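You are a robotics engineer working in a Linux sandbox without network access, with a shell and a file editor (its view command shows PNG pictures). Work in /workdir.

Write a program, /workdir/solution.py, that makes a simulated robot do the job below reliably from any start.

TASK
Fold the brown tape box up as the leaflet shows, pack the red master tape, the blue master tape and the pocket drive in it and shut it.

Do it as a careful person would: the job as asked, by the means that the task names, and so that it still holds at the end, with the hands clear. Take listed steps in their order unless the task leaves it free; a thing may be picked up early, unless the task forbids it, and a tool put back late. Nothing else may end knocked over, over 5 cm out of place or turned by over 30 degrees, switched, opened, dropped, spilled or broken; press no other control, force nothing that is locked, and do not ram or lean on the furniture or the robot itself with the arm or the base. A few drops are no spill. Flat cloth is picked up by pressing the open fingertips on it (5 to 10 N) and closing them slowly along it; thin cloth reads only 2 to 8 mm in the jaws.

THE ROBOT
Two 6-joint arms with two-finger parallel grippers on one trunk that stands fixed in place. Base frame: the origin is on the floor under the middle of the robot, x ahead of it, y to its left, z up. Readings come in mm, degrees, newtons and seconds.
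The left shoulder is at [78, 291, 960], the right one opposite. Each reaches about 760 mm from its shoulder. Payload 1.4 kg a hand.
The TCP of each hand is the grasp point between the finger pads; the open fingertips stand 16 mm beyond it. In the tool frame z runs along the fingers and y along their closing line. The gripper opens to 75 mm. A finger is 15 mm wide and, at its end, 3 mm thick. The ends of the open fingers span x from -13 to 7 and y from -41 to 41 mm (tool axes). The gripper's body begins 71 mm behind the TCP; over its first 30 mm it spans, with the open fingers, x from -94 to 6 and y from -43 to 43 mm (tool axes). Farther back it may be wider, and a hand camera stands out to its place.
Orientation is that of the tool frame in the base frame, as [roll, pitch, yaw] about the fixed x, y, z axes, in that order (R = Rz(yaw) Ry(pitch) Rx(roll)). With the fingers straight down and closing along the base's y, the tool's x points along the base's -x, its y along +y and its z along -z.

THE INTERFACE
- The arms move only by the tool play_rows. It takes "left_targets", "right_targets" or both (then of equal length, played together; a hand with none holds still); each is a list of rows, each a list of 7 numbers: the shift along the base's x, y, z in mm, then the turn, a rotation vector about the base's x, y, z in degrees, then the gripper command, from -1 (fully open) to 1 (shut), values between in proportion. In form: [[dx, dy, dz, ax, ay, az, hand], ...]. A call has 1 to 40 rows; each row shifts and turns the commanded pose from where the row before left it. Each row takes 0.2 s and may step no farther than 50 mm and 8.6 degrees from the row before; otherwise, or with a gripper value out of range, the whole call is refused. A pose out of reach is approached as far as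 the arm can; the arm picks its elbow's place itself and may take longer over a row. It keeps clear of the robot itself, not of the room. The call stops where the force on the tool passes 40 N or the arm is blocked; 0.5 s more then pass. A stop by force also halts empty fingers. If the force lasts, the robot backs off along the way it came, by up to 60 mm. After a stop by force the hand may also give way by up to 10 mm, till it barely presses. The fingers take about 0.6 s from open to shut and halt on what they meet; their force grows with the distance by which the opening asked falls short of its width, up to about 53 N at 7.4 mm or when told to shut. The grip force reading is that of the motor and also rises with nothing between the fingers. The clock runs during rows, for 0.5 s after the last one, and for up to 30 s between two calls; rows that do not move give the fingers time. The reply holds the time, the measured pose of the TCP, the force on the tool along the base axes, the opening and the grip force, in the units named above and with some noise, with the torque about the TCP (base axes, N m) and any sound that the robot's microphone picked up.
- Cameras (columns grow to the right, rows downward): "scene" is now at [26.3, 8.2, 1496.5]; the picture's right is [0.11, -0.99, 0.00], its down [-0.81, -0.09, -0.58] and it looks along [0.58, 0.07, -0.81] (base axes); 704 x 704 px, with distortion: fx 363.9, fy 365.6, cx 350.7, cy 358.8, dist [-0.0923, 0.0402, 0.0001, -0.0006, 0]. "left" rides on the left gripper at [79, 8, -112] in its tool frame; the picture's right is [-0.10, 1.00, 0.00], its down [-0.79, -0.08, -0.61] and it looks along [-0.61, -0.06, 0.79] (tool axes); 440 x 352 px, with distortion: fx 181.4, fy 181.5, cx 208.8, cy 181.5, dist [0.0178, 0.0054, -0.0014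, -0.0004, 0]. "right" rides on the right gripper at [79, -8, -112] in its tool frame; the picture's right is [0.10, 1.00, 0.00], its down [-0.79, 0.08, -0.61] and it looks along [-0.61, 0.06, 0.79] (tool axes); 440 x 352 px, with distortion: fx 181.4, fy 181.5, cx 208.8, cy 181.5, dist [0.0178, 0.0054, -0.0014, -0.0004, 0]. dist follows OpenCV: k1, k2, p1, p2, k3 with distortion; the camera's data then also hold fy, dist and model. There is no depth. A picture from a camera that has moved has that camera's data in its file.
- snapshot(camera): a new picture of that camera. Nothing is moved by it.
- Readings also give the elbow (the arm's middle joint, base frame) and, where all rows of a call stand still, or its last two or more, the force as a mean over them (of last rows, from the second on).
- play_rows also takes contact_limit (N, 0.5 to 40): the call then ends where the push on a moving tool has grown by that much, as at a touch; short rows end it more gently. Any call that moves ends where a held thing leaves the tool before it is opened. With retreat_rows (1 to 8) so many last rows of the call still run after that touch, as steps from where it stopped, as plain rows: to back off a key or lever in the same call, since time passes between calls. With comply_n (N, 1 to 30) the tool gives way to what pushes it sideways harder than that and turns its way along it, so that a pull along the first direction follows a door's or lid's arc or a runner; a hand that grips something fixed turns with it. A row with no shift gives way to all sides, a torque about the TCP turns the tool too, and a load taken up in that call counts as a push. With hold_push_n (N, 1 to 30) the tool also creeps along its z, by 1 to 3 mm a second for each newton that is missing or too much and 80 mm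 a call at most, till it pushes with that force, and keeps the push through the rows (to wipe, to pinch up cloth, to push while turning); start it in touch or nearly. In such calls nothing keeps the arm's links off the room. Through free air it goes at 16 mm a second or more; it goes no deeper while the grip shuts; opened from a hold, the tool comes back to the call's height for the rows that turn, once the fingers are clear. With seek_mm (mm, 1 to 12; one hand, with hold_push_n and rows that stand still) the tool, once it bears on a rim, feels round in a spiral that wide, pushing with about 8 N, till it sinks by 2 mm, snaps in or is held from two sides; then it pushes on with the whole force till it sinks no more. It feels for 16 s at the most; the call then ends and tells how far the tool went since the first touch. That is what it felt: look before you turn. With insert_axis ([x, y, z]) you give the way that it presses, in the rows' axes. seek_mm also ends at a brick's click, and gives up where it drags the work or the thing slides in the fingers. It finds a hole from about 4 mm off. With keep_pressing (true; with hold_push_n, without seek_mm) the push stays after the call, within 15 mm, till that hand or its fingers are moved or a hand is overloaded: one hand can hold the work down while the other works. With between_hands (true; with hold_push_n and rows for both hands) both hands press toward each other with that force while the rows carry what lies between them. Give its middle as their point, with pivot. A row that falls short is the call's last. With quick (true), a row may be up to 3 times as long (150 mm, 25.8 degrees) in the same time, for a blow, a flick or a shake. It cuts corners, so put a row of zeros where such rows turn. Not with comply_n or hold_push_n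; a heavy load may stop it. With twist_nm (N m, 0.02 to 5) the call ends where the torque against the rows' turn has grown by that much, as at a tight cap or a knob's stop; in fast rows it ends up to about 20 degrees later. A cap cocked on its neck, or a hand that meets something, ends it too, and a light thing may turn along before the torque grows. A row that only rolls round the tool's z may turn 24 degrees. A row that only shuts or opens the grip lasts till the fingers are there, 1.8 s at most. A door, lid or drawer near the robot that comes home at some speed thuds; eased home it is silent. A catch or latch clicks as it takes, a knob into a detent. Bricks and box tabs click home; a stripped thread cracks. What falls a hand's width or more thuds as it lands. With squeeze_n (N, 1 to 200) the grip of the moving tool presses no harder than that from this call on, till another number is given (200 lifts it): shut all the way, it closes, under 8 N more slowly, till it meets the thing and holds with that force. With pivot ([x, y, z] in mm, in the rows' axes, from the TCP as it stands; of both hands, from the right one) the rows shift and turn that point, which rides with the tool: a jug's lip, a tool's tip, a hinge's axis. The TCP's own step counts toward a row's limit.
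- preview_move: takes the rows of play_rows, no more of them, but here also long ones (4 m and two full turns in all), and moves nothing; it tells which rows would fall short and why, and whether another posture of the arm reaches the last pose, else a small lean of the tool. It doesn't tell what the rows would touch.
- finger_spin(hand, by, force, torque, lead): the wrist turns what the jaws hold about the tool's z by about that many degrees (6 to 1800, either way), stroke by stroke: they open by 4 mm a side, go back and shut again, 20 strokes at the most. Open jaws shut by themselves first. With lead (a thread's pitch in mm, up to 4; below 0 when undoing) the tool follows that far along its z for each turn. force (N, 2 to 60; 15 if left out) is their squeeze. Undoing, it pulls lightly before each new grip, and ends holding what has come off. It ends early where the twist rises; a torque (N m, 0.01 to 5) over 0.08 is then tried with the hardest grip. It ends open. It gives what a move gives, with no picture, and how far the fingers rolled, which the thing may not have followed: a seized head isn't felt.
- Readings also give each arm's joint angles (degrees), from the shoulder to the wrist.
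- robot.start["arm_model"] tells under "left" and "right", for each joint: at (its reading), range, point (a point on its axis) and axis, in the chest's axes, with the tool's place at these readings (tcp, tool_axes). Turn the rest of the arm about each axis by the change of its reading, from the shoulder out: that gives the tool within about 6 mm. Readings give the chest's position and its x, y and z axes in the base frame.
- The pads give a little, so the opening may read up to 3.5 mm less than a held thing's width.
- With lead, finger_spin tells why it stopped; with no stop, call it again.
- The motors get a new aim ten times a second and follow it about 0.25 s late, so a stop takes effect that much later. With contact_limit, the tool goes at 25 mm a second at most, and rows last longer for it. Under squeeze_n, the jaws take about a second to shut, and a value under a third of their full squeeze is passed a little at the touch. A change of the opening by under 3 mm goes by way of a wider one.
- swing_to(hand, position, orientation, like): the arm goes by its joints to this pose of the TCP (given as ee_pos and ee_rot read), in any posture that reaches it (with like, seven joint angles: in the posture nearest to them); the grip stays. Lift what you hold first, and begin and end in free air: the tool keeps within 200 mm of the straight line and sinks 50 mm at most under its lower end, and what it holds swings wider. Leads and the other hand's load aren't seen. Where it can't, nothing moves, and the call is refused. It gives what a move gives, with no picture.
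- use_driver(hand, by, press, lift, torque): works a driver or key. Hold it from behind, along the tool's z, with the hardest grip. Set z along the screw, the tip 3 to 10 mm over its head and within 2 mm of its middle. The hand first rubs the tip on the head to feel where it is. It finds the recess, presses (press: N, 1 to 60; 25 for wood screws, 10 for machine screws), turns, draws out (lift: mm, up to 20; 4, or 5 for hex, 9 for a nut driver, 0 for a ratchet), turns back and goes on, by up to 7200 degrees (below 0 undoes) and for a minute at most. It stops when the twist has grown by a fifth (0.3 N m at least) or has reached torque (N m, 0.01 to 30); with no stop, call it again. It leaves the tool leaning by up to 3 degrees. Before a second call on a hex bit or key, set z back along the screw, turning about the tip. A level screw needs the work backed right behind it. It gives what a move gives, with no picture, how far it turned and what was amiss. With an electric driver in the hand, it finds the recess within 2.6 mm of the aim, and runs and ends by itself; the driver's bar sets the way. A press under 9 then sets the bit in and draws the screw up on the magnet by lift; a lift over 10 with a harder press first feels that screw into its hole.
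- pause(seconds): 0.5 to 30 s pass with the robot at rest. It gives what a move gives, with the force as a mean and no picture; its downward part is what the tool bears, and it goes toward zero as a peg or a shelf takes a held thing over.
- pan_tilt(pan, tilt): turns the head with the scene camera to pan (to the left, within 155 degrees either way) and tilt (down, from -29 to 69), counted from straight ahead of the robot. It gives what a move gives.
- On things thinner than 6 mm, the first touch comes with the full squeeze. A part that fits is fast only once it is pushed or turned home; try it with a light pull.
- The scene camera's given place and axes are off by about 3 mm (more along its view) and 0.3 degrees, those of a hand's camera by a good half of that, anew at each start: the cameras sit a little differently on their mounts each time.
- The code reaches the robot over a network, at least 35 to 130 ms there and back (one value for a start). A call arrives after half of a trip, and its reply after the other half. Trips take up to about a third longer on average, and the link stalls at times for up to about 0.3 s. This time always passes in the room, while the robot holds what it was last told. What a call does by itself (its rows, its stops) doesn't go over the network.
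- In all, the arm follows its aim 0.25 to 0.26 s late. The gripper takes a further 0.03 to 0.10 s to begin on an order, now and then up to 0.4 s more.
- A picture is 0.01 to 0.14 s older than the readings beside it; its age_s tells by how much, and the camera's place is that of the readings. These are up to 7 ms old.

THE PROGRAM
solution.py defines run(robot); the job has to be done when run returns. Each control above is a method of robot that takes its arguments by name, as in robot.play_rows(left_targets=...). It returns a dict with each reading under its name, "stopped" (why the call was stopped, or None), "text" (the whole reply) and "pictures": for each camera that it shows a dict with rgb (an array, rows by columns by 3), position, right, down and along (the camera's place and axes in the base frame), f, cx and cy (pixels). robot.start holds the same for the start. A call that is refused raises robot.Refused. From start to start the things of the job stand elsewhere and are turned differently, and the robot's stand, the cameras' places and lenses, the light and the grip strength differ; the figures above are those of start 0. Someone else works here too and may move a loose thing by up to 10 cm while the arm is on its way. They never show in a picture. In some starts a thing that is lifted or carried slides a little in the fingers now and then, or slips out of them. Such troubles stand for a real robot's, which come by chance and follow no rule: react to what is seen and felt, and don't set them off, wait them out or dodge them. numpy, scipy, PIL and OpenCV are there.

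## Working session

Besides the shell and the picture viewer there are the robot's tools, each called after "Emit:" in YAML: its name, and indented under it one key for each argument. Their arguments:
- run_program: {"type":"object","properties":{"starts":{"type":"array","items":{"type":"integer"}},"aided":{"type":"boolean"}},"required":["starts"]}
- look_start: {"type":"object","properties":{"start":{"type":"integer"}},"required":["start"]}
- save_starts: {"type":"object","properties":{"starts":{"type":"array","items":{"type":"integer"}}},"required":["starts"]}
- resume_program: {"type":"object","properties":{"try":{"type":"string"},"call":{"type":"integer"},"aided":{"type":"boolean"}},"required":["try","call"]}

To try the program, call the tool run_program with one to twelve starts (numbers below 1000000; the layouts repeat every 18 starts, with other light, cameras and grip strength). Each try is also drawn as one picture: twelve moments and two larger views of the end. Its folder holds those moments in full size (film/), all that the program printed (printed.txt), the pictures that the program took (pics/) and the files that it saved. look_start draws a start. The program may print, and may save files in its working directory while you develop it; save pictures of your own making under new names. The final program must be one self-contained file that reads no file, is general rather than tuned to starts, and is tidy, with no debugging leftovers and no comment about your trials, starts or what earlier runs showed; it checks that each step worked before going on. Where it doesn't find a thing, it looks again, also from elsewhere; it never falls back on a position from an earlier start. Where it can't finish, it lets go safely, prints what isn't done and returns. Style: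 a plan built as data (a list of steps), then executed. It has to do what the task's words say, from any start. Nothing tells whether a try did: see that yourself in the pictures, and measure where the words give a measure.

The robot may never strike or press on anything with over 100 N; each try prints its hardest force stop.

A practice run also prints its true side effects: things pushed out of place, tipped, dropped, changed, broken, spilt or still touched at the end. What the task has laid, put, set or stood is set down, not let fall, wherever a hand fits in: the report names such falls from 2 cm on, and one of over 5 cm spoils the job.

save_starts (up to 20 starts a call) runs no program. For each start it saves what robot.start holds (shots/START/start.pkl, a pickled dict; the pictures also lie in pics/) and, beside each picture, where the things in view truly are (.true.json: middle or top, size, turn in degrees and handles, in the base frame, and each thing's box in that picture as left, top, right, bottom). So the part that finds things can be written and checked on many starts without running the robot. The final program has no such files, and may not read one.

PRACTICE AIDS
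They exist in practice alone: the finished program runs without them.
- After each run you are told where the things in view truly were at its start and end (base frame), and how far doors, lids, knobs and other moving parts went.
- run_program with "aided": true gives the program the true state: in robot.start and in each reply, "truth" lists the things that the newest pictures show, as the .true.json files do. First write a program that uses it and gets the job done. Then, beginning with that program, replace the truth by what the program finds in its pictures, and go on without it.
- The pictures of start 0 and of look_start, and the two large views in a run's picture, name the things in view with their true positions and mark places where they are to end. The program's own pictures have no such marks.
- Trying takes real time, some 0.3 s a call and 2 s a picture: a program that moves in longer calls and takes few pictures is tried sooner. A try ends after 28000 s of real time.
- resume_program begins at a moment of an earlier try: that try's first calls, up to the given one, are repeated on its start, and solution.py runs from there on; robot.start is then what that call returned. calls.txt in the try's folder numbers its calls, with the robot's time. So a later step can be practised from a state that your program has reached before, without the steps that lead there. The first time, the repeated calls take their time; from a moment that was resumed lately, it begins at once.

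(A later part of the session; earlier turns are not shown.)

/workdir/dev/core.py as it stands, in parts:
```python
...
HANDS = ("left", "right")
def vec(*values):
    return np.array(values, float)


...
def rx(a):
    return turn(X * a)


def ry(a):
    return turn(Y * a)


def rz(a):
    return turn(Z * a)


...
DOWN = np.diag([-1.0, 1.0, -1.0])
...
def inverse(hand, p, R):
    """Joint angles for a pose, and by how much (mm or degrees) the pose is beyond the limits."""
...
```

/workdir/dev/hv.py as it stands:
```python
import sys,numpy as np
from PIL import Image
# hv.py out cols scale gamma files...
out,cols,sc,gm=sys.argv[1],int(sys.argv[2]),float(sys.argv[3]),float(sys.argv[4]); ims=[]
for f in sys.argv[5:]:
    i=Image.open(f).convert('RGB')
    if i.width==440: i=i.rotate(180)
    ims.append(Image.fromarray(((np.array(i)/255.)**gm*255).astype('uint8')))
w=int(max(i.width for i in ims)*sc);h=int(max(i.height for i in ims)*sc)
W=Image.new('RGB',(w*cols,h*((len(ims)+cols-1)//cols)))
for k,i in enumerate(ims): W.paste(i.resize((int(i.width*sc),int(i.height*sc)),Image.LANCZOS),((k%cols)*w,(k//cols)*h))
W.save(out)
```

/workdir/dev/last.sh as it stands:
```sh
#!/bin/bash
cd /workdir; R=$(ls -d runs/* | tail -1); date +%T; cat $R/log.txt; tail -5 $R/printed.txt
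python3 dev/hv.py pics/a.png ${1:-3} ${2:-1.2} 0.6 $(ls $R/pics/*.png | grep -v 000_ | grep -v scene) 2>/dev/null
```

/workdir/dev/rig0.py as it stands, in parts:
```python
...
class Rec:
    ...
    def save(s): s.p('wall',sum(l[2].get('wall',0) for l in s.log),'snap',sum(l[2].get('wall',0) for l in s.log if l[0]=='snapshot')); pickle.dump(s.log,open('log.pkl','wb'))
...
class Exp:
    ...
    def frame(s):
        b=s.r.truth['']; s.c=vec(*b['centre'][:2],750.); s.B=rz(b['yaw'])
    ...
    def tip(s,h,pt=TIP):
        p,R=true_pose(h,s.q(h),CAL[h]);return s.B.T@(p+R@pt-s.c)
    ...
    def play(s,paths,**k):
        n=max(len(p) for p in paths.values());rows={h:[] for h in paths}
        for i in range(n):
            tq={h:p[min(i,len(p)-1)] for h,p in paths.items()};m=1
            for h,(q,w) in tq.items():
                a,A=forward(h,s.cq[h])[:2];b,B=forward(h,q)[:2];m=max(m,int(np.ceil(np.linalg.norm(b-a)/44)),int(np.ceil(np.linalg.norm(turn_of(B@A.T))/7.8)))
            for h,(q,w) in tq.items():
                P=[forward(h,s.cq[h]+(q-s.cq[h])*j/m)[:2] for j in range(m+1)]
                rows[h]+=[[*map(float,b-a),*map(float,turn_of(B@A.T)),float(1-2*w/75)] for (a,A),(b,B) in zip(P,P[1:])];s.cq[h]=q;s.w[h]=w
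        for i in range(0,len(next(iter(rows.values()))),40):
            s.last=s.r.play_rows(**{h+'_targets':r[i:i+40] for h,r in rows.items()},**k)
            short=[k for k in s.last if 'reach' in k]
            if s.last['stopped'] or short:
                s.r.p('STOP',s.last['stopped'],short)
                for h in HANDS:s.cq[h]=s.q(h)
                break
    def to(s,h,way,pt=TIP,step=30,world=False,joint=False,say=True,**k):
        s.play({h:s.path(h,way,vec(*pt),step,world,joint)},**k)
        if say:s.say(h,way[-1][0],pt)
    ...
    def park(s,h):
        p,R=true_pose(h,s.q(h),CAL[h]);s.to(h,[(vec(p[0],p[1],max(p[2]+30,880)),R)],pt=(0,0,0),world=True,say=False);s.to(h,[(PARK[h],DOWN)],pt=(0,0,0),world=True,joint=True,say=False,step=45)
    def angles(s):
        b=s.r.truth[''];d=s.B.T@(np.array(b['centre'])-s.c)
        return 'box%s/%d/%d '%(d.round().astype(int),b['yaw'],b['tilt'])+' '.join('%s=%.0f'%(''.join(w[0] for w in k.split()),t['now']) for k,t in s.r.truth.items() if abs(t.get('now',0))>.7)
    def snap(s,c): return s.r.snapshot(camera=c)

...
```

Emit:
run_program:
  starts: [14]
  aided: true

```text
start 14: the program ran to its end; ended at 125 s after 93 calls; force stops 0; side effects: tape box is still touched; picture: runs/015_start14/film.png
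truly, at the start (base frame, mm): brown tape box middle [331.0, 69.0, 751.0], turned 7.0 degrees; master tape middle [359.0, -167.0, 760.0], turned -66.0 degrees; brown tape box inside top [331.0, 70.0, 753.0], turned 7.0 degrees; master tape middle [283.0, -289.0, 758.0], turned 136.0 degrees; pocket drive middle [508.0, -250.0, 760.0], turned 91.0 degrees; brown tape box left side middle [215.0, 54.0, 751.0], turned to -0.0 degrees (shut 90.0, open 0.0); brown tape box front wall middle [347.0, -53.0, 751.0], turned to -0.0 degrees (shut 90.0, open 0.0); brown tape box left front ear middle [231.0, -68.0, 751.0], turned to -0.0 degrees (shut 90.0, open 0.0); brown tape box back wall middle [316.0, 190.0, 751.0], turned to 0.0 degrees (shut 90.0, open 0.0); brown tape box left back ear middle [200.0, 175.0, 751.0], turned to 0.0 degrees (shut 90.0, open 0.0); brown tape box wall top middle [350.0, -81.0, 751.0], turned to -0.0 degrees (shut 90.0, open 0.0); brown tape box right side middle [448.0, 83.0, 751.0], turned to -0.0 degrees (shut 90.0, open 0.0); brown tape box inner wall middle [354.0, -110.0, 751.0], turned to 0.0 degrees (shut 90.0, open 0.0); brown tape box right front ear middle [463.0, -38.0, 751.0], turned to -0.0 degrees (shut 90.0, open 0.0); brown tape box right back ear middle [432.0, 204.0, 751.0], turned to 0.0 degrees (shut 90.0, open 0.0); brown tape box lid middle [302.0, 306.0, 751.0], turned to 0.0 degrees (shut 90.0, open 0.0)
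truly, at the end (base frame, mm): brown tape box middle [334.0, 65.0, 751.0], turned 13.0 degrees; master tape middle [367.0, -173.0, 760.0], turned -75.0 degrees; brown tape box inside top [334.0, 66.0, 753.0], turned 13.0 degrees; master tape middle [283.0, -289.0, 758.0], turned 136.0 degrees; pocket drive middle [508.0, -250.0, 760.0], turned 91.0 degrees; brown tape box front wall middle [361.0, -55.0, 751.0], turned to 0.0 degrees (shut 90.0, open 0.0); brown tape box right side middle [449.0, 90.0, 751.0], turned to 0.0 degrees (shut 90.0, open 0.0); brown tape box wall top middle [367.0, -83.0, 752.0], turned to 0.0 degrees (shut 90.0, open 0.0); brown tape box right back ear middle [422.0, 209.0, 752.0], turned to 0.2 degrees (shut 90.0, open 0.0); brown tape box inner wall middle [373.0, -111.0, 752.0], turned to -0.0 degrees (shut 90.0, open 0.0); brown tape box right front ear middle [475.0, -29.0, 752.0], turned to 0.1 degrees (shut 90.0, open 0.0); brown tape box left front ear middle [247.0, -80.0, 752.0], turned to 0.0 degrees (shut 90.0, open 0.0); brown tape box back wall middle [308.0, 184.0, 752.0], turned to 0.0 degrees (shut 90.0, open 0.0); brown tape box left side middle [220.0, 39.0, 752.0], turned to 0.1 degrees (shut 90.0, open 0.0); brown tape box right lid wing middle [386.0, 325.0, 752.0], turned to 0.0 degrees (shut 90.0, open 0.0); brown tape box lid middle [282.0, 298.0, 752.0], turned to -0.0 degrees (shut 90.0, open 0.0)
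truly, parts that move: brown tape box left side turns from 90 (shut) to 0 (open) degrees: -0 at the start, -0 to 0.1 on the way, 0.1 at the end; brown tape box front wall turns from 90 (shut) to 0 (open) degrees: -0 at the start, -0 to -0 on the way, 0 at the end; brown tape box left front ear turns from 90 (shut) to 0 (open) degrees: -0 at the start, -0 to -0 on the way, 0 at the end; brown tape box back wall turns from 90 (shut) to 0 (open) degrees: 0 at the start, 0 to 0.1 on the way, 0 at the end; brown tape box left back ear turns from 90 (shut) to 0 (open) degrees: 0 at the start, 0 to 0.1 on the way, 0.1 at the end; brown tape box wall top turns from 90 (shut) to 0 (open) degrees: -0 at the start, -0 to -0 on the way, 0 at the end; brown tape box right side turns from 90 (shut) to 0 (open) degrees: -0 at the start, -0.1 to 2 on the way, 0 at the end; brown tape box inner wall turns from 90 (shut) to 0 (open) degrees: 0 at the start, 0 to 0 on the way, -0 at the end
```

```bash
cd /workdir; dev/last.sh 2
```

```text
03:49:05
#5 trial -12 3
#8 in [73.8 48.   0.4] out [148.3  48.3  -2.7] w 74.5 g 0.1 F [-1  0  6] box[0 -0.0
#9 in [79.2 47.6 -0. ] out [143.4  47.8  -2.8] w 64.3 g 0.8 F [ 0 -1  6] box[ 0.0
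#10 in [82.1 47.1  0.3] out [142.8  47.3  -2. ] w 60.8 g 2.5 F [ 1 -1  6] box[-1 0.5
#12 in [84.7 47.3  0.9] out [133.2  47.2   3.5] w 48.6 g 0.4 F [-2  2  5] box[2 1.3
#13 in [91.5 49.   2. ] out [119.5  48.9   6.1] w 28.3 g 0.6 F [-1  0  7] box[7 1.3
#14 in [98.5 49.8  3.2] out [108.8  49.8   5.8] w 10.6 g 0.2 F [-2  1  4] box[12 1.3
#16 in [94.9 43.3  2.2] out [164.2  44.4  27.8] w 73.9 g 0.0 F [1 0 4] box[ 1.3
#21 trial -18 6
#24 in [73.4 48.2  0.2] out [148.2  48.3  -3.2] w 74.8 g 0.0 F [-2  1  8] box[0 -0.0
#25 in [80.  47.7 -0.4] out [144.1  47.7  -3. ] w 64.1 g 2.4 F [ 0 -1  8] box[ 0.7
#26 in [86.5 47.1 -0.7] out [142.4  47.1  -2.3] w 55.9 g 4.3 F [ 1 -2  9] box[-1 2.0
#27 in [88.8 47.8 -0.1] out [132.   47.7   2.5] w 43.3 g 0.0 F [ 1 -1  8] box[ 0.7
#28 in [93.9 48.8  1.4] out [119.6  48.8   5.2] w 26.0 g 1.0 F [-1  0  6] box[ 0.7
#29 in [102.4  48.9   2.8] out [108.8  48.8   4.4] w 6.6 g 0.8 F [-2 -2  7] box[11 0.7
#31 in [100.   44.4   1. ] out [169.5  45.3  28.1] w 74.6 g 0.0 F [1 0 7] box[11 0.7
#36 trial -10 None
#39 in [74.  47.2  0.7] out [148.8  47.5  -2.6] w 74.8 g 0.0 F [-1  0  5] box[0 -0.0
#40 in [86.6 47.7  2.1] out [137.3  47.8  15.1] w 52.4 g 0.0 F [ 1 -2  7] box[-1 1.0
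#42 in [84.4 44.9  2.1] out [156.   45.2  24.6] w 75.0 g 0.0 F [ 1 -1  6] box[-2 1.0
#47 trial -18 None
#50 in [73.4 48.8 -0.7] out [147.8  48.9  -3.8] w 74.5 g 0.1 F [-1  0  7] box[0 -0.0
#51 in [84.8 49.7  1. ] out [136.1  49.6  14.5] w 53.1 g 0.0 F [-4  1 12] box[0 1.3
#53 in [83.5 47.9  1.2] out [154.6  48.   24. ] w 74.7 g 0.0 F [-1 -1 10] box[0 1.3
#61 r [ 20. -76. -15.] tip [ 20.9 -70.8   5.4] F [-1 -3  6] w 0.3 box[0 0 1]/7/0  
#61 lam 8 8
#64 l [135.  50.  -9.] tip [148.6  46.6  -2.4] F [ 4 -1  2] w 75.0 box[0 0 1]/7/0  
#65 l [135.  50.   4.] tip [141.5  50.9   0.2] F [ 0  0 -1] w 75.0 box[0 0 1]/7/0  
#66 l [133.  50.  14.] tip [134.1  52.   12.1] F [2 0 0] w 75.0 box[0 0 1]/7/0  
#67 lam 8 16
#70 l [127.  50.  -9.] tip [144.9  47.5  -2.4] F [ 2 -1  3] w 75.0 box[0 0 1]/7/0  
#71 l [127.  50.   4.] tip [137.3  50.1   1.6] F [ 0  0 -1] w 75.0 box[-3 -1  2]/9/0 rs=1 
#72 l [125.  50.  14.] tip [127.   51.8  13.4] F [1 0 0] w 75.0 box[-3 -1  2]/9/0 rs=1 
#77 lam 8 28
#80 l [115.  50.  -9.] tip [139.   45.   -2.3] F [3 1 2] w 74.8 box[-1  0  1]/9/0  
#81 l [115.  50.   4.] tip [120.5  49.4   4.3] F [ 3 -1  0] w 74.8 box[-8 -1  1]/12/0 rs=1 
#82 l [113.  50.  14.] tip [114.9  50.   13.3] F [0 0 0] w 74.8 box[-8 -1  1]/12/0 rs=1 
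#87 lam 0 16
#90 l [127.  50.  -9.] tip [143.3  45.5   1.7] F [ 1 -1  2] w 74.8 box[-1  0  1]/13/0  
#91 l [127.  50.   4.] tip [128.9  50.3   3.7] F [ 1  0 -1] w 74.9 box[-1  0  1]/13/0  
#92 l [125.  50.  14.] tip [126.7  50.9  13.4] F [ 0 -1  0] w 74.9 box[-1  0  1]/13/0  
#93 wall 169.24383783340454 snap 9.94930100440979
```

```bash
cd /workdir; python3 - <<'E'
from PIL import Image
import glob,numpy as np
fs=sorted(glob.glob('runs/015*/pics/*left.png'))[1:2]+sorted(glob.glob('runs/013*/pics/*right.png'))[1:2]
bx=[(120,160,220,230),(230,160,330,230)]
ims=[Image.open(f).convert('RGB').rotate(180).crop(b).resize((700,490),Image.BICUBIC) for f,b in zip(fs,bx)]
W=Image.new('RGB',(1400,490));[W.paste(i,(700*k,0)) for k,i in enumerate(ims)]
Image.fromarray(((np.array(W)/255.)**.5*255).astype('uint8')).save('pics/a.png')
E
```

```text
(no output)
```

View /workdir/pics/a.png

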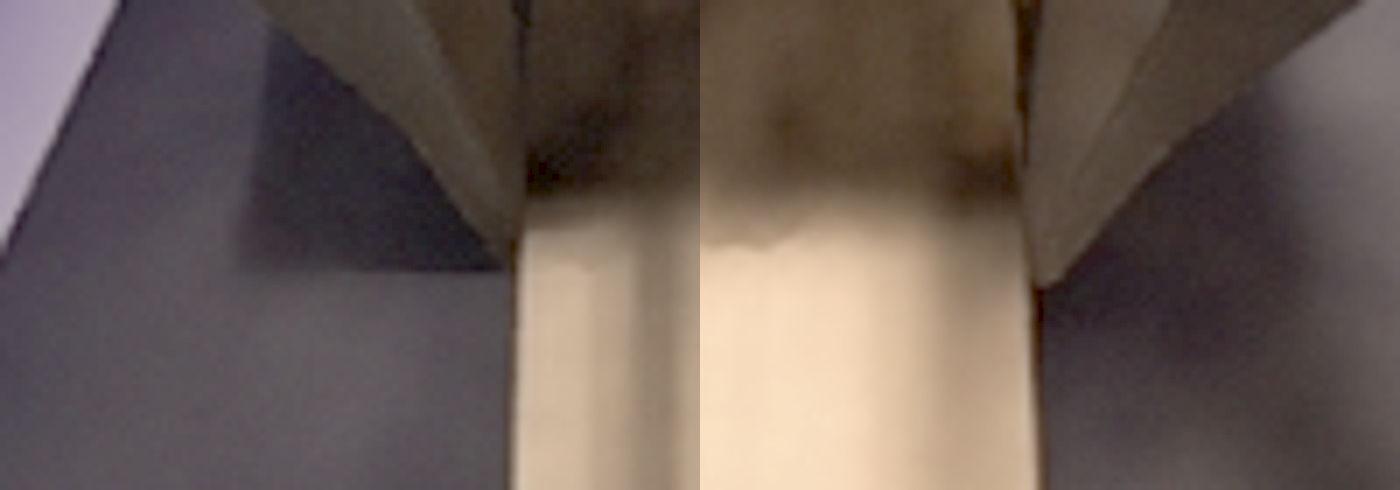

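```bash
cd /workdir/dev; cat > e8.py <<'E'
def main(robot):
    A=Exp(robot)
    for h in HANDS: A.park(h)
    A.snap('scene')
    R=rx(15)@DOWN
    A.to('right',[([0,-240,60],R,20)],joint=True,say=False)
    A.to('right',[([0,-240,26],R,20)],say=False);A.to('right',[([0,-240,10],R,20)],say=False,step=8)
    Rh=rx(-30)@DOWN
    A.to('left',[([0,-20,70],Rh,0)],joint=True,say=False);A.to('left',[([0,-20,12],Rh,0)],say=False);A.to('left',[([0,-14,-30],Rh,0)],step=8)
    A.to('right',[([0,-340,10],R,20),([0,-340,60],R,20)],say=False)
    A.snap('scene');A.frame()
    pt=(0,-37.5,16)
    T=A.r.truth
    def say():
        L=A.last;A.r.p(A.tip('right',vec(*pt))[1:],(A.B.T@L['right_contact_force'])[1:],'%.0f'%(A.B.T@(np.array(T['']['centre'])-A.c))[1],[T[k]['now'] for k in('front wall','wall top','inner wall')])
    for lam in (50,35,22,10):
        R=rx(lam)@DOWN
        A.r.p('lam',lam)
        A.to('right',[([0,-216,40],R,75)],pt,say=False)
        A.to('right',[([0,-216,12],R,75)],pt,say=False,step=15)
        A.to('right',[([0,-214,-4],R,75)],pt,step=6,say=False);say()
        for p in ([0,-196,-4],[0,-186,-4],[0,-176,-4],[0,-176,3],[0,-176,9],[0,-176,18]):
            A.to('right',[(p,R)],pt,step=6,say=False);say()
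        A.to('right',[([0,-225,18],R,75)],pt,say=False);say()
        A.to('right',[([0,-225,50],R,75),([0,-180,50],R,75),([0,-180,12],R,75)],pt,say=False,step=20);A.to('right',[([0,-180,-2],R,75),([0,-180,12],R,75)],pt,say=False,step=7);A.frame()
E
cat core.py rig0.py e8.py > ../solution.py
```

```text
(no output)
```

Emit:
run_program:
  starts: [14]
  aided: true

```text
start 14: the program ran to its end; ended at 78 s after 61 calls; force stops 0; side effects: tape box is still touched; picture: runs/016_start14/film.png
truly, at the start (base frame, mm): brown tape box middle [331.0, 69.0, 751.0], turned 7.0 degrees; master tape middle [359.0, -167.0, 760.0], turned -66.0 degrees; brown tape box inside top [331.0, 70.0, 753.0], turned 7.0 degrees; master tape middle [283.0, -289.0, 758.0], turned 136.0 degrees; pocket drive middle [508.0, -250.0, 760.0], turned 91.0 degrees; brown tape box left side middle [215.0, 54.0, 751.0], turned to -0.0 degrees (shut 90.0, open 0.0); brown tape box front wall middle [347.0, -53.0, 751.0], turned to -0.0 degrees (shut 90.0, open 0.0); brown tape box left front ear middle [231.0, -68.0, 751.0], turned to -0.0 degrees (shut 90.0, open 0.0); brown tape box back wall middle [316.0, 190.0, 751.0], turned to 0.0 degrees (shut 90.0, open 0.0); brown tape box left back ear middle [200.0, 175.0, 751.0], turned to 0.0 degrees (shut 90.0, open 0.0); brown tape box wall top middle [350.0, -81.0, 751.0], turned to -0.0 degrees (shut 90.0, open 0.0); brown tape box right side middle [448.0, 83.0, 751.0], turned to -0.0 degrees (shut 90.0, open 0.0); brown tape box inner wall middle [354.0, -110.0, 751.0], turned to 0.0 degrees (shut 90.0, open 0.0); brown tape box right front ear middle [463.0, -38.0, 751.0], turned to -0.0 degrees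 (shut 90.0, open 0.0); brown tape box right back ear middle [432.0, 204.0, 751.0], turned to 0.0 degrees (shut 90.0, open 0.0); brown tape box lid middle [302.0, 306.0, 751.0], turned to 0.0 degrees (shut 90.0, open 0.0)
truly, at the end (base frame, mm): brown tape box middle [334.0, 61.0, 751.0], turned 7.0 degrees; master tape middle [371.0, -245.0, 758.0], turned -66.0 degrees; brown tape box inside top [334.0, 62.0, 753.0], turned 7.0 degrees; master tape middle [283.0, -289.0, 758.0], turned 136.0 degrees; pocket drive middle [508.0, -250.0, 760.0], turned 91.0 degrees; brown tape box wall top middle [353.0, -89.0, 752.0], turned to -0.1 degrees (shut 90.0, open 0.0); brown tape box front wall middle [349.0, -61.0, 752.0], turned to 0.0 degrees (shut 90.0, open 0.0); brown tape box inner wall middle [356.0, -117.0, 751.0], turned to 0.1 degrees (shut 90.0, open 0.0); brown tape box right side middle [450.0, 75.0, 752.0], turned to 0.0 degrees (shut 90.0, open 0.0); brown tape box left front ear middle [233.0, -75.0, 752.0], turned to 0.0 degrees (shut 90.0, open 0.0); brown tape box left side middle [218.0, 46.0, 752.0], turned to 0.0 degrees (shut 90.0, open 0.0); brown tape box right front ear middle [465.0, -46.0, 752.0], turned to 0.0 degrees (shut 90.0, open 0.0); brown tape box back wall middle [319.0, 182.0, 751.0], turned to 0.0 degrees (shut 90.0, open 0.0); brown tape box right back ear middle [435.0, 196.0, 752.0], turned to 0.0 degrees (shut 90.0, open 0.0); brown tape box left back ear middle [203.0, 167.0, 752.0], turned to 0.0 degrees (shut 90.0, open 0.0); brown tape box lid middle [305.0, 298.0, 751.0], turned to -0.0 degrees (shut 90.0, open 0.0)
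truly, parts that move: brown tape box left side turns from 90 (shut) to 0 (open) degrees: -0 at the start, -0 to -0 on the way, 0 at the end; brown tape box front wall turns from 90 (shut) to 0 (open) degrees: -0 at the start, -0 to 3.9 on the way, 0 at the end; brown tape box left front ear turns from 90 (shut) to 0 (open) degrees: -0 at the start, -0 to -0 on the way, 0 at the end; brown tape box back wall turns from 90 (shut) to 0 (open) degrees: 0 at the start, 0 to 0 on the way, 0 at the end; brown tape box left back ear turns from 90 (shut) to 0 (open) degrees: 0 at the start, 0 to 0 on the way, 0 at the end; brown tape box wall top turns from 90 (shut) to 0 (open) degrees: -0 at the start, -0.1 to 1.8 on the way, -0.1 at the end; brown tape box right side turns from 90 (shut) to 0 (open) degrees: -0 at the start, -0 to -0 on the way, 0 at the end; brown tape box inner wall turns from 90 (shut) to 0 (open) degrees: 0 at the start, -0.1 to 1.4 on the way, 0.1 at the end
```

```bash
cd /workdir; dev/last.sh 2
```

```text
03:52:35
#11 l [  0. -14. -30.] tip [  1.4 -23.8   2.2] F [-2 12 22] w 0.0 box[ 1 -2  1]/7/0  
#13 lam 50
#16 [-216.5    3.8] [-2.1  4.2] -1 [0.0, -0.0, -0.1]
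#17 [-208.3    4.4] [-5.2  7.1] -1 [0.0, -0.0, -0.1]
#18 [-200.9    4.3] [-8.9  8.4] -1 [0.0, -0.0, -0.1]
#19 [-199.5    3.7] [-14.1  11.3] -1 [0.0, -0.0, -0.1]
#20 [-199.7    4.3] [-11.6   7.6] -1 [0.0, -0.0, -0.1]
#21 [-199.8    5. ] [-9.2  4.8] -1 [0.0, -0.0, -0.1]
#22 [-200.     5.8] [-7.9 -1.3] -1 [0.0, -0.0, -0.0]
#23 [-226.3   16.4] [-1.  -0.8] -1 [0.9, -0.0, -0.0]
#25 lam 35
#28 [-213.6    3.3] [-1.9  4.7] 0 [0.0, -0.0, 0.0]
#29 [-211.4    3.5] [-7.6 10.3] 0 [0.0, -0.0, 0.0]
#30 [-207.5    2.8] [-7.7  8.4] 0 [0.0, -0.0, 0.0]
#31 [-198.9    3. ] [-7.3  8.9] 0 [0.0, -0.0, 0.0]
#32 [-199.3    3.7] [-7.5  5.9] 0 [0.0, -0.0, 0.0]
#33 [-199.5    4.1] [-7.6  2.7] 0 [0.0, -0.0, 0.0]
#34 [-183.4   11.8] [-0.1 -0.3] 0 [0.0, -0.0, 0.0]
#35 [-224.6   14. ] [ 0.9 -0.5] -1 [0.0, -0.0, 0.0]
#37 lam 22
#40 [-214.2    2.5] [-1.7  6.2] 0 [0.0, -0.1, 0.1]
#41 [-205.8    2.6] [-1.1  0.9] 0 [0.0, -0.1, 0.1]
#42 [-203.5    2.2] [-4.5  5.1] 0 [0.0, -0.1, 0.1]
#43 [-199.6    2.5] [-5.5  7.2] 0 [0.0, -0.1, 0.1]
#44 [-199.5    3.3] [-5.6  2.7] 0 [0.0, -0.1, 0.1]
#45 [-199.5    3.5] [-4.7 -1.4] 0 [0.1, -0.1, 0.1]
#46 [-199.4    9.8] [-5.  -0.9] 0 [2.5, 0.9, 0.6]
#47 [-225.4   16.1] [-0.2 -0.3] 0 [0.6, 1.2, 0.9]
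#49 lam 10
#52 [-213.9    1.9] [-0.1  5.3] 0 [0.0, -0.1, 0.1]
#53 [-211.8    1.8] [-2.8  4.5] 0 [0.0, -0.1, 0.1]
#54 [-205.     1.6] [-3.6  3.9] 0 [0.0, -0.1, 0.1]
#55 [-199.7    1.4] [-4.3  4.5] 0 [0.0, -0.1, 0.1]
#56 [-199.     2.2] [-3.5  0.3] 0 [0.0, -0.1, 0.1]
#57 [-199.1    3.2] [-4.4  0.2] 0 [0.3, -0.1, 0.1]
#58 [-198.7   12.5] [-3.8  0.4] 0 [3.9, 1.8, 1.4]
#59 [-224.6   17.1] [ 1.4 -0.5] 0 [0.2, 1.2, 1.3]
#61 wall 118.06465721130371 snap 3.9417803287506104
```

```bash
cd /workdir/dev; cat > t.py <<'E'
exec(open('core.py').read())
np.set_printoptions(suppress=True,precision=0,linewidth=200)
# left arm: greatest x of an edge whose outward normal has azimuth az
def ok(p,az,lam,sides):
    for side in sides:
        for yaw in (90,-90):
            R=rz(az)@ry(lam)@rx(side)@rz(yaw)@DOWN
            k=np.sign((R@Y)@(rz(az)@X));pt=vec(0,k*25,16)
            q,e=inverse('left',p-R@pt,R)
            if e<-3 and q[2]>36: return True
for sides in ((0,),(0,-20,20),(0,-20,-40,20,40)):
  print(sides)
  for az in (-20,0,20,40,60,90):
    print(az,[next((x for x in range(760,200,-10) if ok(vec(x,y,750),az,10,sides)),0) for y in (-200,-100,0,100,200,300,400,500)])
E
python3 t.py
```

```text
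(0,)
-20 [0, 320, 470, 520, 550, 570, 530, 490]
0 [0, 310, 430, 540, 560, 560, 560, 540]
20 [0, 310, 420, 490, 530, 570, 550, 520]
40 [0, 320, 430, 490, 520, 540, 530, 530]
60 [0, 340, 430, 490, 520, 530, 520, 490]
90 [300, 370, 450, 500, 530, 540, 520, 490]
(0, -20, 20)
-20 [270, 440, 490, 520, 560, 600, 570, 560]
0 [300, 420, 490, 560, 570, 560, 570, 560]
20 [320, 440, 510, 560, 570, 600, 560, 520]
40 [340, 460, 530, 570, 590, 590, 610, 550]
60 [340, 470, 540, 590, 610, 610, 590, 550]
90 [350, 460, 540, 590, 620, 630, 610, 580]
(0, -20, -40, 20, 40)
-20 [370, 460, 490, 520, 560, 610, 640, 610]
0 [420, 500, 540, 580, 570, 560, 570, 580]
20 [460, 540, 590, 610, 640, 610, 560, 520]
40 [480, 570, 620, 650, 660, 650, 640, 570]
60 [480, 580, 640, 680, 690, 690, 660, 620]
90 [400, 550, 630, 680, 710, 710, 700, 670]
```

```bash
cd /workdir; python3 -c "
from PIL import Image
i=Image.open('pics/b.png');print(i.size)"; ls -la pics | head -30
```

```text
(1895, 1120)
total 13532
drwxr-xr-x 2 agent agent    4096 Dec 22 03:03 .
drwxr-xr-x 7 agent agent    4096 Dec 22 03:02 ..
-rw-r--r-- 1 agent agent  193095 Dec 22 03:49 a.png
-rw-r--r-- 1 agent agent 2872068 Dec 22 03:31 b.png
-rw-r--r-- 1 agent agent 5351175 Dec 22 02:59 m0.png
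-rw-r--r-- 1 agent agent 5422432 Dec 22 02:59 m1.png
```

View /workdir/pics/b.png

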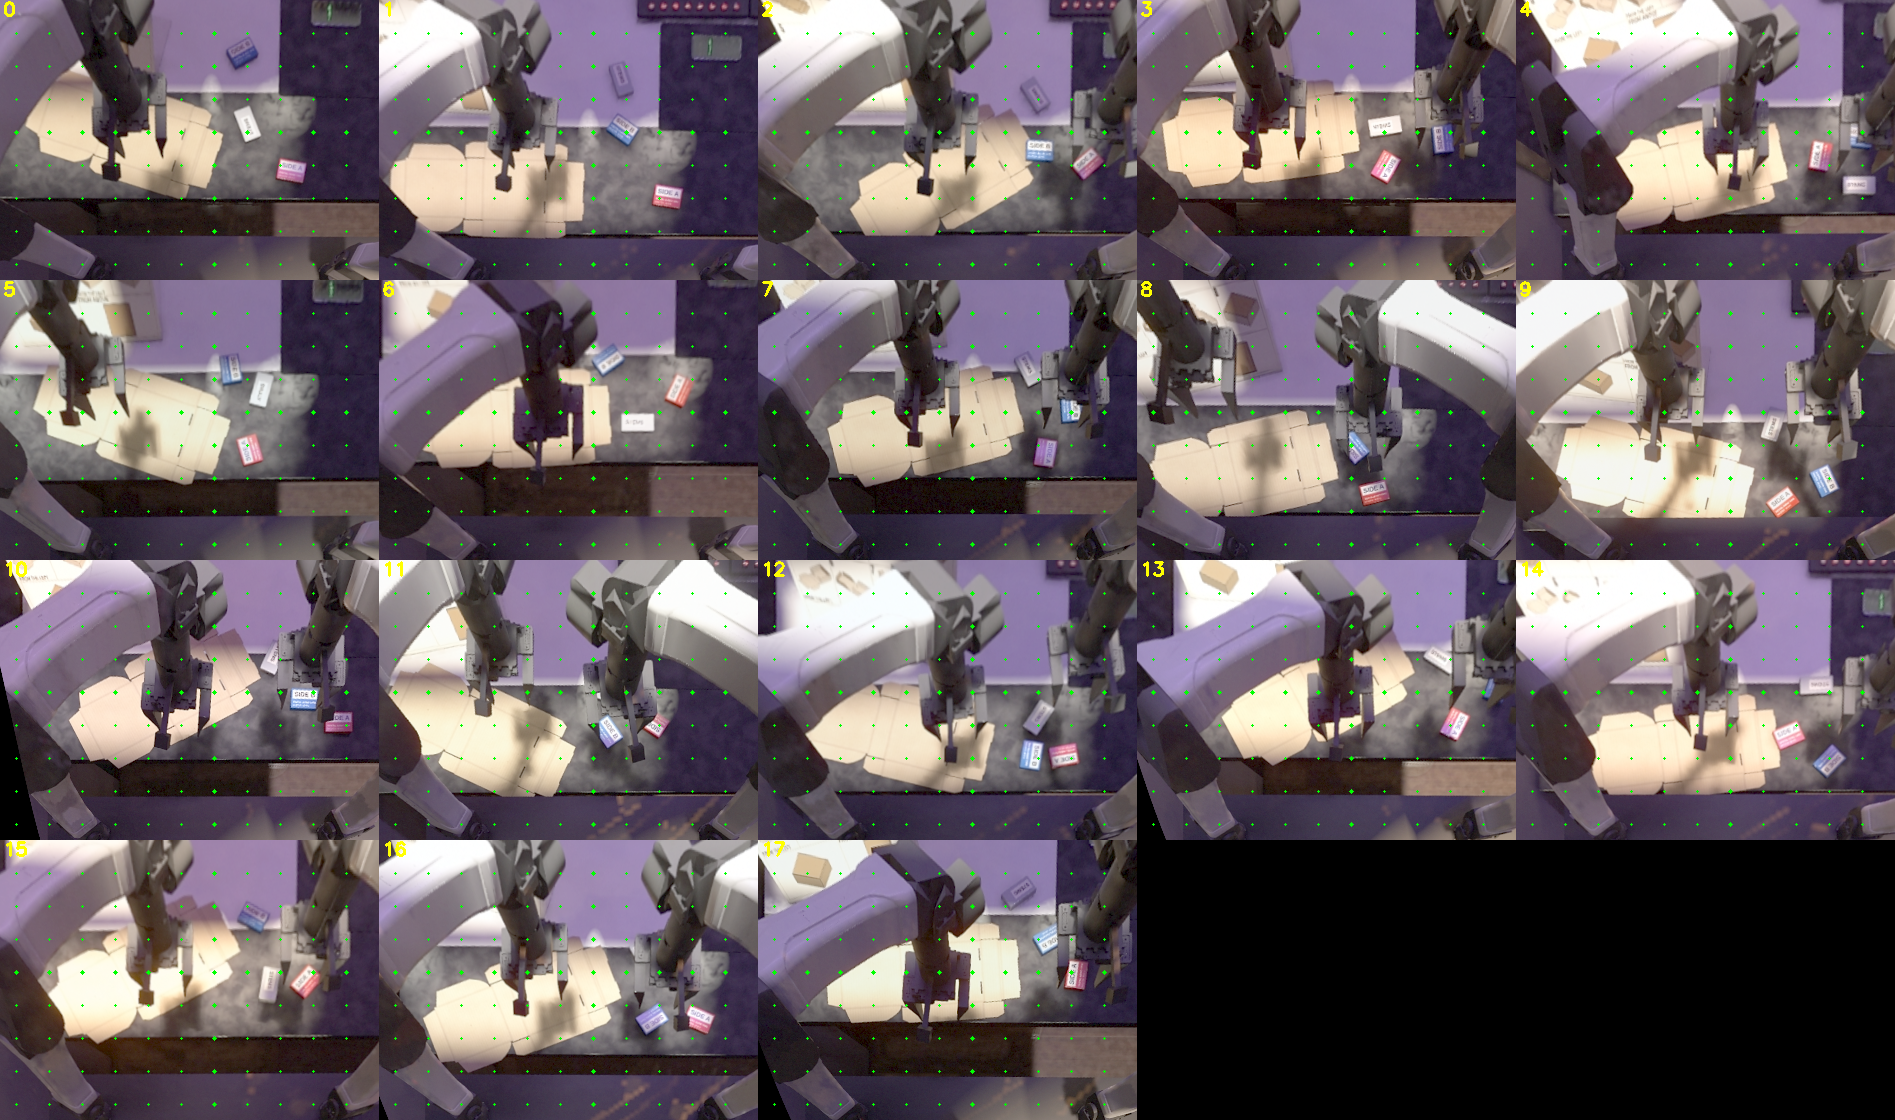

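```bash
cd /workdir/dev; cat > e9.py <<'E'
def main(robot):
    A=Exp(robot)
    for h in HANDS: A.park(h)
    A.snap('scene')
    Rh=rx(30)@DOWN
    A.to('right',[([-60,0,70],Rh,0)],joint=True,say=False);A.to('right',[([-60,0,16],Rh,0)],say=False);A.to('right',[([-60,-6,-28],Rh,0)],step=8);A.frame()
    R=ry(12)@rx(-8)@rz(-90)@DOWN; pt=(0,25,16);T=A.r.truth
    def say():
        L=A.last;A.r.p(A.tip('left',vec(*pt)),(A.B.T@L['left_contact_force']).round(),A.angles())
    def go(way,step=6): A.to('left',[([x,10,z],R) for x,z in way],pt,step=step,say=False);say()
    A.to('left',[([152,10,70],R,50)],pt,joint=True,say=False)
    go([(152,12)],20)
    for p in ([150,-7],[108,-7],[108,5],[108,12],[106,22],[102,32]): go([p])
    A.snap('left')
    go([(140,32)])
    if T['right side']['now']<2: return
    go([(145,22)],20)
    for x,z in ((105,33),(88,36),(70,36),(55,30),(48,20),(44,8)):
        go([(x,z)],10)
        go([(x+30,min(z+25,40)),(130,36)],20)
    A.r.pause(seconds=10);A.r.p(A.angles())
    A.r.pause(seconds=30);A.r.p(A.angles())
    A.snap('left')
E
cat core.py rig0.py e9.py > ../solution.py
```

```text
(no output)
```

Emit:
run_program:
  starts: [14]
  aided: true

```text
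start 14: the program ran to its end; ended at 78 s after 34 calls; force stops 0; side effects: tape box is still touched; picture: runs/017_start14/film.png
truly, at the start (base frame, mm): brown tape box middle [331.0, 69.0, 751.0], turned 7.0 degrees; master tape middle [359.0, -167.0, 760.0], turned -66.0 degrees; brown tape box inside top [331.0, 70.0, 753.0], turned 7.0 degrees; master tape middle [283.0, -289.0, 758.0], turned 136.0 degrees; pocket drive middle [508.0, -250.0, 760.0], turned 91.0 degrees; brown tape box left side middle [215.0, 54.0, 751.0], turned to -0.0 degrees (shut 90.0, open 0.0); brown tape box front wall middle [347.0, -53.0, 751.0], turned to -0.0 degrees (shut 90.0, open 0.0); brown tape box left front ear middle [231.0, -68.0, 751.0], turned to -0.0 degrees (shut 90.0, open 0.0); brown tape box back wall middle [316.0, 190.0, 751.0], turned to 0.0 degrees (shut 90.0, open 0.0); brown tape box left back ear middle [200.0, 175.0, 751.0], turned to 0.0 degrees (shut 90.0, open 0.0); brown tape box wall top middle [350.0, -81.0, 751.0], turned to -0.0 degrees (shut 90.0, open 0.0); brown tape box right side middle [448.0, 83.0, 751.0], turned to -0.0 degrees (shut 90.0, open 0.0); brown tape box inner wall middle [354.0, -110.0, 751.0], turned to 0.0 degrees (shut 90.0, open 0.0); brown tape box right front ear middle [463.0, -38.0, 751.0], turned to -0.0 degrees (shut 90.0, open 0.0); brown tape box right back ear middle [432.0, 204.0, 751.0], turned to 0.0 degrees (shut 90.0, open 0.0); brown tape box lid middle [302.0, 306.0, 751.0], turned to 0.0 degrees (shut 90.0, open 0.0)
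truly, at the end (base frame, mm): brown tape box middle [333.0, 79.0, 751.0], turned 7.0 degrees; master tape middle [360.0, -161.0, 760.0], turned -65.0 degrees; brown tape box inside top [333.0, 81.0, 753.0], turned 7.0 degrees; master tape middle [283.0, -289.0, 758.0], turned 136.0 degrees; brown tape box right side middle [449.0, 93.0, 752.0], turned to 0.8 degrees (shut 90.0, open 0.0); brown tape box left side middle [217.0, 65.0, 752.0], turned to 0.1 degrees (shut 90.0, open 0.0); brown tape box right back ear middle [434.0, 214.0, 752.0], turned to 0.1 degrees (shut 90.0, open 0.0); brown tape box front wall middle [348.0, -42.0, 752.0], turned to 0.0 degrees (shut 90.0, open 0.0); brown tape box left front ear middle [232.0, -57.0, 752.0], turned to -0.0 degrees (shut 90.0, open 0.0); brown tape box right front ear middle [464.0, -28.0, 752.0], turned to -0.0 degrees (shut 90.0, open 0.0); brown tape box back wall middle [318.0, 200.0, 751.0], turned to 0.0 degrees (shut 90.0, open 0.0); brown tape box left back ear middle [202.0, 186.0, 752.0], turned to 0.1 degrees (shut 90.0, open 0.0); brown tape box wall top middle [351.0, -71.0, 752.0], turned to -0.0 degrees (shut 90.0, open 0.0); brown tape box inner wall middle [355.0, -99.0, 752.0], turned to -0.0 degrees (shut 90.0, open 0.0); brown tape box right lid wing middle [410.0, 333.0, 752.0], turned to -0.0 degrees (shut 90.0, open 0.0); brown tape box lid middle [304.0, 316.0, 752.0], turned to -0.0 degrees (shut 90.0, open 0.0)
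truly, parts that move: brown tape box left side turns from 90 (shut) to 0 (open) degrees: -0 at the start, -0 to 0.1 on the way, 0.1 at the end; brown tape box front wall turns from 90 (shut) to 0 (open) degrees: -0 at the start, -0 to -0 on the way, 0 at the end; brown tape box left front ear turns from 90 (shut) to 0 (open) degrees: -0 at the start, -0 to -0 on the way, -0 at the end; brown tape box back wall turns from 90 (shut) to 0 (open) degrees: 0 at the start, 0 to 0 on the way, 0 at the end; brown tape box left back ear turns from 90 (shut) to 0 (open) degrees: 0 at the start, 0 to 0.1 on the way, 0.1 at the end; brown tape box wall top turns from 90 (shut) to 0 (open) degrees: -0 at the start, -0 to -0 on the way, -0 at the end; brown tape box right side turns from 90 (shut) to 0 (open) degrees: -0 at the start, -0 to 5.4 on the way, 0.8 at the end; brown tape box inner wall turns from 90 (shut) to 0 (open) degrees: 0 at the start, 0 to 0 on the way, -0 at the end
```

```bash
cd /workdir; dev/last.sh 2
```

```text
03:57:20
#8 r [-60.  -6. -28.] tip [-57.4   7.9   5. ] F [-2 -6 13] w 0.2 box[3 8 1]/7/0  
#10 [153.6   8.7  14.7] [-0.  0.  1.] box[0 0 1]/7/0 
#11 [152.8   9.2  -2.4] [-2.  2.  4.] box[0 0 1]/7/0 
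#12 [140.3   7.2  -0.7] [ 6. -1.  2.] box[0 0 1]/7/0 
#13 [139.4   7.3   2.6] [ 5.  1. -2.] box[0 0 1]/7/0 rs=3
#14 STOP None ['left hand out of reach, approached as far as the arm can']
#14 [139.8   7.    4.4] [ 4.  1. -2.] box[0 0 1]/7/0 rs=5
#15 STOP None ['left hand out of reach, approached as far as the arm can']
#15 [140.1   6.8   5.2] [ 5.  1. -2.] box[0 0 1]/7/0 rs=5
#16 STOP None ['left hand out of reach, approached as far as the arm can']
#16 [139.9   7.3   5.2] [ 5.  1. -2.] box[0 0 1]/7/0 rs=5
#18 STOP None ['left hand out of reach, approached as far as the arm can']
#18 [139.9   7.3   5.2] [ 4.  1. -3.] box[0 1 1]/7/0 rs=5
#19 STOP None ['left hand out of reach, approached as far as the arm can']
#19 [139.9   7.3   5.2] [ 5.  2. -1.] box[0 1 1]/7/0 rs=5
#20 STOP None ['left hand out of reach, approached as far as the arm can']
#20 [139.9   7.3   5.2] [ 5.  1. -1.] box[0 1 1]/7/0 rs=5
#21 STOP None ['left hand out of reach, approached as far as the arm can']
#21 [139.9   7.3   5.2] [ 5.  1. -1.] box[0 1 1]/7/0 rs=5
#22 STOP None ['left hand out of reach, approached as far as the arm can']
#22 [139.9   7.3   5.2] [5. 1. 0.] box[0 1 1]/7/0 rs=3
#23 STOP None ['left hand out of reach, approached as far as the arm can']
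#23 [114.3  10.4   5.8] [ 1. -1. -0.] box[0 1 1]/7/0 rs=1
#24 STOP None ['left hand out of reach, approached as far as the arm can']
#24 [114.3  10.4   5.8] [ 1. -1. -0.] box[0 1 1]/7/0 rs=1
#25 STOP None ['left hand out of reach, approached as far as the arm can']
#25 [114.3  10.4   5.8] [ 0. -1. -1.] box[0 1 1]/7/0 rs=1
#26 STOP None ['left hand out of reach, approached as far as the arm can']
#26 [114.1  10.2   5.8] [ 2. -1. -0.] box[0 1 1]/7/0 rs=1
#27 STOP None ['left hand out of reach, approached as far as the arm can']
#27 [114.1  10.2   5.8] [ 1. -1. -1.] box[0 1 1]/7/0 rs=1
#28 STOP None ['left hand out of reach, approached as far as the arm can']
#28 [114.1  10.2   5.8] [1. 0. 0.] box[0 1 1]/7/0 rs=1
#29 STOP None ['left hand out of reach, approached as far as the arm can']
#29 [114.1  10.2   5.8] [ 3. -1. -0.] box[0 1 1]/7/0 rs=1
#30 STOP None ['left hand out of reach, approached as far as the arm can']
#30 [114.1  10.2   5.8] [ 2. -1.  0.] box[0 1 1]/7/0 rs=1
#31 STOP None ['left hand out of reach, approached as far as the arm can']
#31 [114.1  10.2   5.8] [ 1. -1.  1.] box[0 1 1]/7/0 rs=1
#32 box[0 1 1]/7/0 rs=1
#33 box[0 2 1]/7/0 rs=1
#34 wall 129.33735036849976 snap 6.389204502105713
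```

```bash
cd /workdir/dev; cat > t.py <<'E'
import pickle,glob,numpy as np
np.set_printoptions(suppress=True,precision=1,linewidth=200)
L=pickle.load(open(glob.glob('../runs/017*')[0]+'/log.pkl','rb'))
print(L[14][2]['text']); print(L[15][2]['left hand out of reach, approached as far as the arm can'])
E
python3 t.py; cd ..; python3 -c "
from PIL import Image
import glob
print(Image.open('runs/017_start14/film.png').size, sorted(glob.glob('runs/017_start14/film/*')))"
```

```text
time: 23.5
left_ee_pos: [445.6, 88.1, 778.1]
left_ee_rot: [-177.9, 12.8, 95.1]
left_contact_force: [3.9, 1.5, -2.0]
left_torque: [-0.01, -0.07, 0.0]
left_grip_width: 50.3
left_grasp_force: 2.2
left_joint angles: [29.0, 48.0, 0.0, 82.4, 44.1, 78.2, -55.5]
left_elbow: [248.6, 193.7, 1135.9]
left hand out of reach, approached as far as the arm can: row 2 (row 2: the arm would meet the other arm; short by 4.0 mm and 0.0 degrees)
right_ee_pos: [271.0, 68.0, 770.1]
right_ee_rot: [143.1, 1.4, -171.0]
right_contact_force: [-1.2, -4.1, 13.1]
right_torque: [-0.05, 0.01, -0.03]
right_grip_width: 0.2
right_grasp_force: 36.8
right_joint angles: [45.9, 39.7, 0.0, 113.6, 1.4, 62.1, 42.8]
right_elbow: [190.8, -163.1, 1163.9]
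left joints allow a turn about the tool's z of: [0.0, -120.0]
chest position: [0.1, -0.2, 960.1]
chest axes: [[1.0, 0.0, 0.0], [0.0, 1.0, 0.0001], [0.0, -0.0001, 1.0]]
head pan, tilt: [-10.9, 64.0]
row 1 (row 1: the arm would meet the other arm; short by 5.0 mm and 1.0 degrees)
(1280, 1000) ['runs/017_start14/film/00_0s.png', 'runs/017_start14/film/01_6s.png', 'runs/017_start14/film/02_6s.png', 'runs/017_start14/film/03_13s.png', 'runs/017_start14/film/04_19s.png', 'runs/017_start14/film/05_24s.png', 'runs/017_start14/film/06_24s.png', 'runs/017_start14/film/07_30s.png', 'runs/017_start14/film/08_36s.png', 'runs/017_start14/film/09_47s.png', 'runs/017_start14/film/10_78s.png', 'runs/017_start14/film/11_78s.png']
```

```bash
cd /workdir/dev; sed -i 's/Rh=rx(30)@DOWN/Rh=ry(-12)@rx(25)@rz(90)@DOWN/; s/\[-60,0,70\]/[-60,-10,70]/; s/\[-60,0,16\]/[-60,-10,16]/; s/\[-60,-6,-28\]/[-62,-16,-28]/' e9.py; python3 - <<'E'
s=open('rig0.py').read()
s=s.replace("s.r.p('STOP',s.last['stopped'],short)","s.r.p('STOP',s.last['stopped'],[s.last[k] for k in short]); s.stops=getattr(s,'stops',0)+1; assert s.stops<3")
open('rig0.py','w').write(s)
E
cat core.py rig0.py e9.py > ../solution.py
```

```text
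(no output)
```

Emit:
run_program:
  starts: [14]
  aided: true

```text
start 14: the program ran to its end; ended at 28 s after 18 calls; force stops 0; side effects: tape box is still touched; picture: runs/018_start14/film.png
truly, at the start (base frame, mm): brown tape box middle [331.0, 69.0, 751.0], turned 7.0 degrees; master tape middle [359.0, -167.0, 760.0], turned -66.0 degrees; brown tape box inside top [331.0, 70.0, 753.0], turned 7.0 degrees; master tape middle [283.0, -289.0, 758.0], turned 136.0 degrees; pocket drive middle [508.0, -250.0, 760.0], turned 91.0 degrees; brown tape box left side middle [215.0, 54.0, 751.0], turned to -0.0 degrees (shut 90.0, open 0.0); brown tape box front wall middle [347.0, -53.0, 751.0], turned to -0.0 degrees (shut 90.0, open 0.0); brown tape box left front ear middle [231.0, -68.0, 751.0], turned to -0.0 degrees (shut 90.0, open 0.0); brown tape box back wall middle [316.0, 190.0, 751.0], turned to 0.0 degrees (shut 90.0, open 0.0); brown tape box left back ear middle [200.0, 175.0, 751.0], turned to 0.0 degrees (shut 90.0, open 0.0); brown tape box wall top middle [350.0, -81.0, 751.0], turned to -0.0 degrees (shut 90.0, open 0.0); brown tape box right side middle [448.0, 83.0, 751.0], turned to -0.0 degrees (shut 90.0, open 0.0); brown tape box inner wall middle [354.0, -110.0, 751.0], turned to 0.0 degrees (shut 90.0, open 0.0); brown tape box right front ear middle [463.0, -38.0, 751.0], turned to -0.0 degrees (shut 90.0, open 0.0); brown tape box right back ear middle [432.0, 204.0, 751.0], turned to 0.0 degrees (shut 90.0, open 0.0); brown tape box lid middle [302.0, 306.0, 751.0], turned to 0.0 degrees (shut 90.0, open 0.0)
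truly, at the end (base frame, mm): brown tape box middle [340.0, 81.0, 751.0], turned 7.0 degrees; master tape middle [364.0, -158.0, 760.0], turned -67.0 degrees; brown tape box inside top [340.0, 82.0, 753.0], turned 7.0 degrees; pocket drive middle [508.0, -250.0, 760.0], turned 91.0 degrees; brown tape box right side middle [456.0, 94.0, 752.0], turned to 0.6 degrees (shut 90.0, open 0.0); brown tape box left side middle [224.0, 67.0, 752.0], turned to 0.2 degrees (shut 90.0, open 0.0); brown tape box left front ear middle [238.0, -55.0, 752.0], turned to 0.0 degrees (shut 90.0, open 0.0); brown tape box right back ear middle [442.0, 215.0, 752.0], turned to 0.1 degrees (shut 90.0, open 0.0); brown tape box front wall middle [354.0, -41.0, 752.0], turned to 0.0 degrees (shut 90.0, open 0.0); brown tape box right front ear middle [470.0, -27.0, 752.0], turned to 0.0 degrees (shut 90.0, open 0.0); brown tape box left back ear middle [209.0, 188.0, 752.0], turned to 0.1 degrees (shut 90.0, open 0.0); brown tape box wall top middle [358.0, -69.0, 752.0], turned to -0.0 degrees (shut 90.0, open 0.0); brown tape box back wall middle [325.0, 202.0, 751.0], turned to 0.0 degrees (shut 90.0, open 0.0); brown tape box inner wall middle [361.0, -98.0, 752.0], turned to -0.0 degrees (shut 90.0, open 0.0); brown tape box right lid wing middle [418.0, 334.0, 752.0], turned to 0.0 degrees (shut 90.0, open 0.0); brown tape box lid middle [312.0, 318.0, 752.0], turned to -0.0 degrees (shut 90.0, open 0.0)
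truly, parts that move: brown tape box left side turns from 90 (shut) to 0 (open) degrees: -0 at the start, -0 to 0.2 on the way, 0.2 at the end; brown tape box front wall turns from 90 (shut) to 0 (open) degrees: -0 at the start, -0 to -0 on the way, 0 at the end; brown tape box left front ear turns from 90 (shut) to 0 (open) degrees: -0 at the start, -0 to -0 on the way, 0 at the end; brown tape box back wall turns from 90 (shut) to 0 (open) degrees: 0 at the start, 0 to 0 on the way, 0 at the end; brown tape box left back ear turns from 90 (shut) to 0 (open) degrees: 0 at the start, 0 to 0.1 on the way, 0.1 at the end; brown tape box wall top turns from 90 (shut) to 0 (open) degrees: -0 at the start, -0 to -0 on the way, -0 at the end; brown tape box right side turns from 90 (shut) to 0 (open) degrees: -0 at the start, -0 to 3.3 on the way, 0.6 at the end; brown tape box inner wall turns from 90 (shut) to 0 (open) degrees: 0 at the start, 0 to 0 on the way, -0 at the end
```

```bash
cd /workdir; dev/last.sh 2
```

```text
03:59:15
#8 r [-62. -16. -28.] tip [-49.5   1.2   8.1] F [-6 -7 20] w 0.0 box[ 9 10  1]/7/0  
#10 [153.7   9.2  14.7] [ 0. -1. -0.] box[0 0 1]/7/0 
#11 [153.3   8.6  -1.9] [ 2. -1.  4.] box[1 0 1]/7/0 
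#12 [140.8   7.6  -1.2] [5. 0. 3.] box[1 0 1]/7/0 
#13 [140.7   7.1   2.9] [ 6.  0. -2.] box[1 0 1]/7/0 rs=3
#14 [112.8  10.5   9.8] [ 1.  0. -1.] box[1 0 1]/7/0 
#15 [108.9  12.4  19.2] [ 1. -0. -1.] box[1 0 1]/7/0 
#16 [104.6  11.6  28.9] [ 0. -1. -1.] box[1 1 1]/7/0 
#18 [140.   10.6  32.8] [-4.  3. -0.] box[1 1 1]/7/0 
#18 wall 35.76881527900696 snap 4.239756107330322
```

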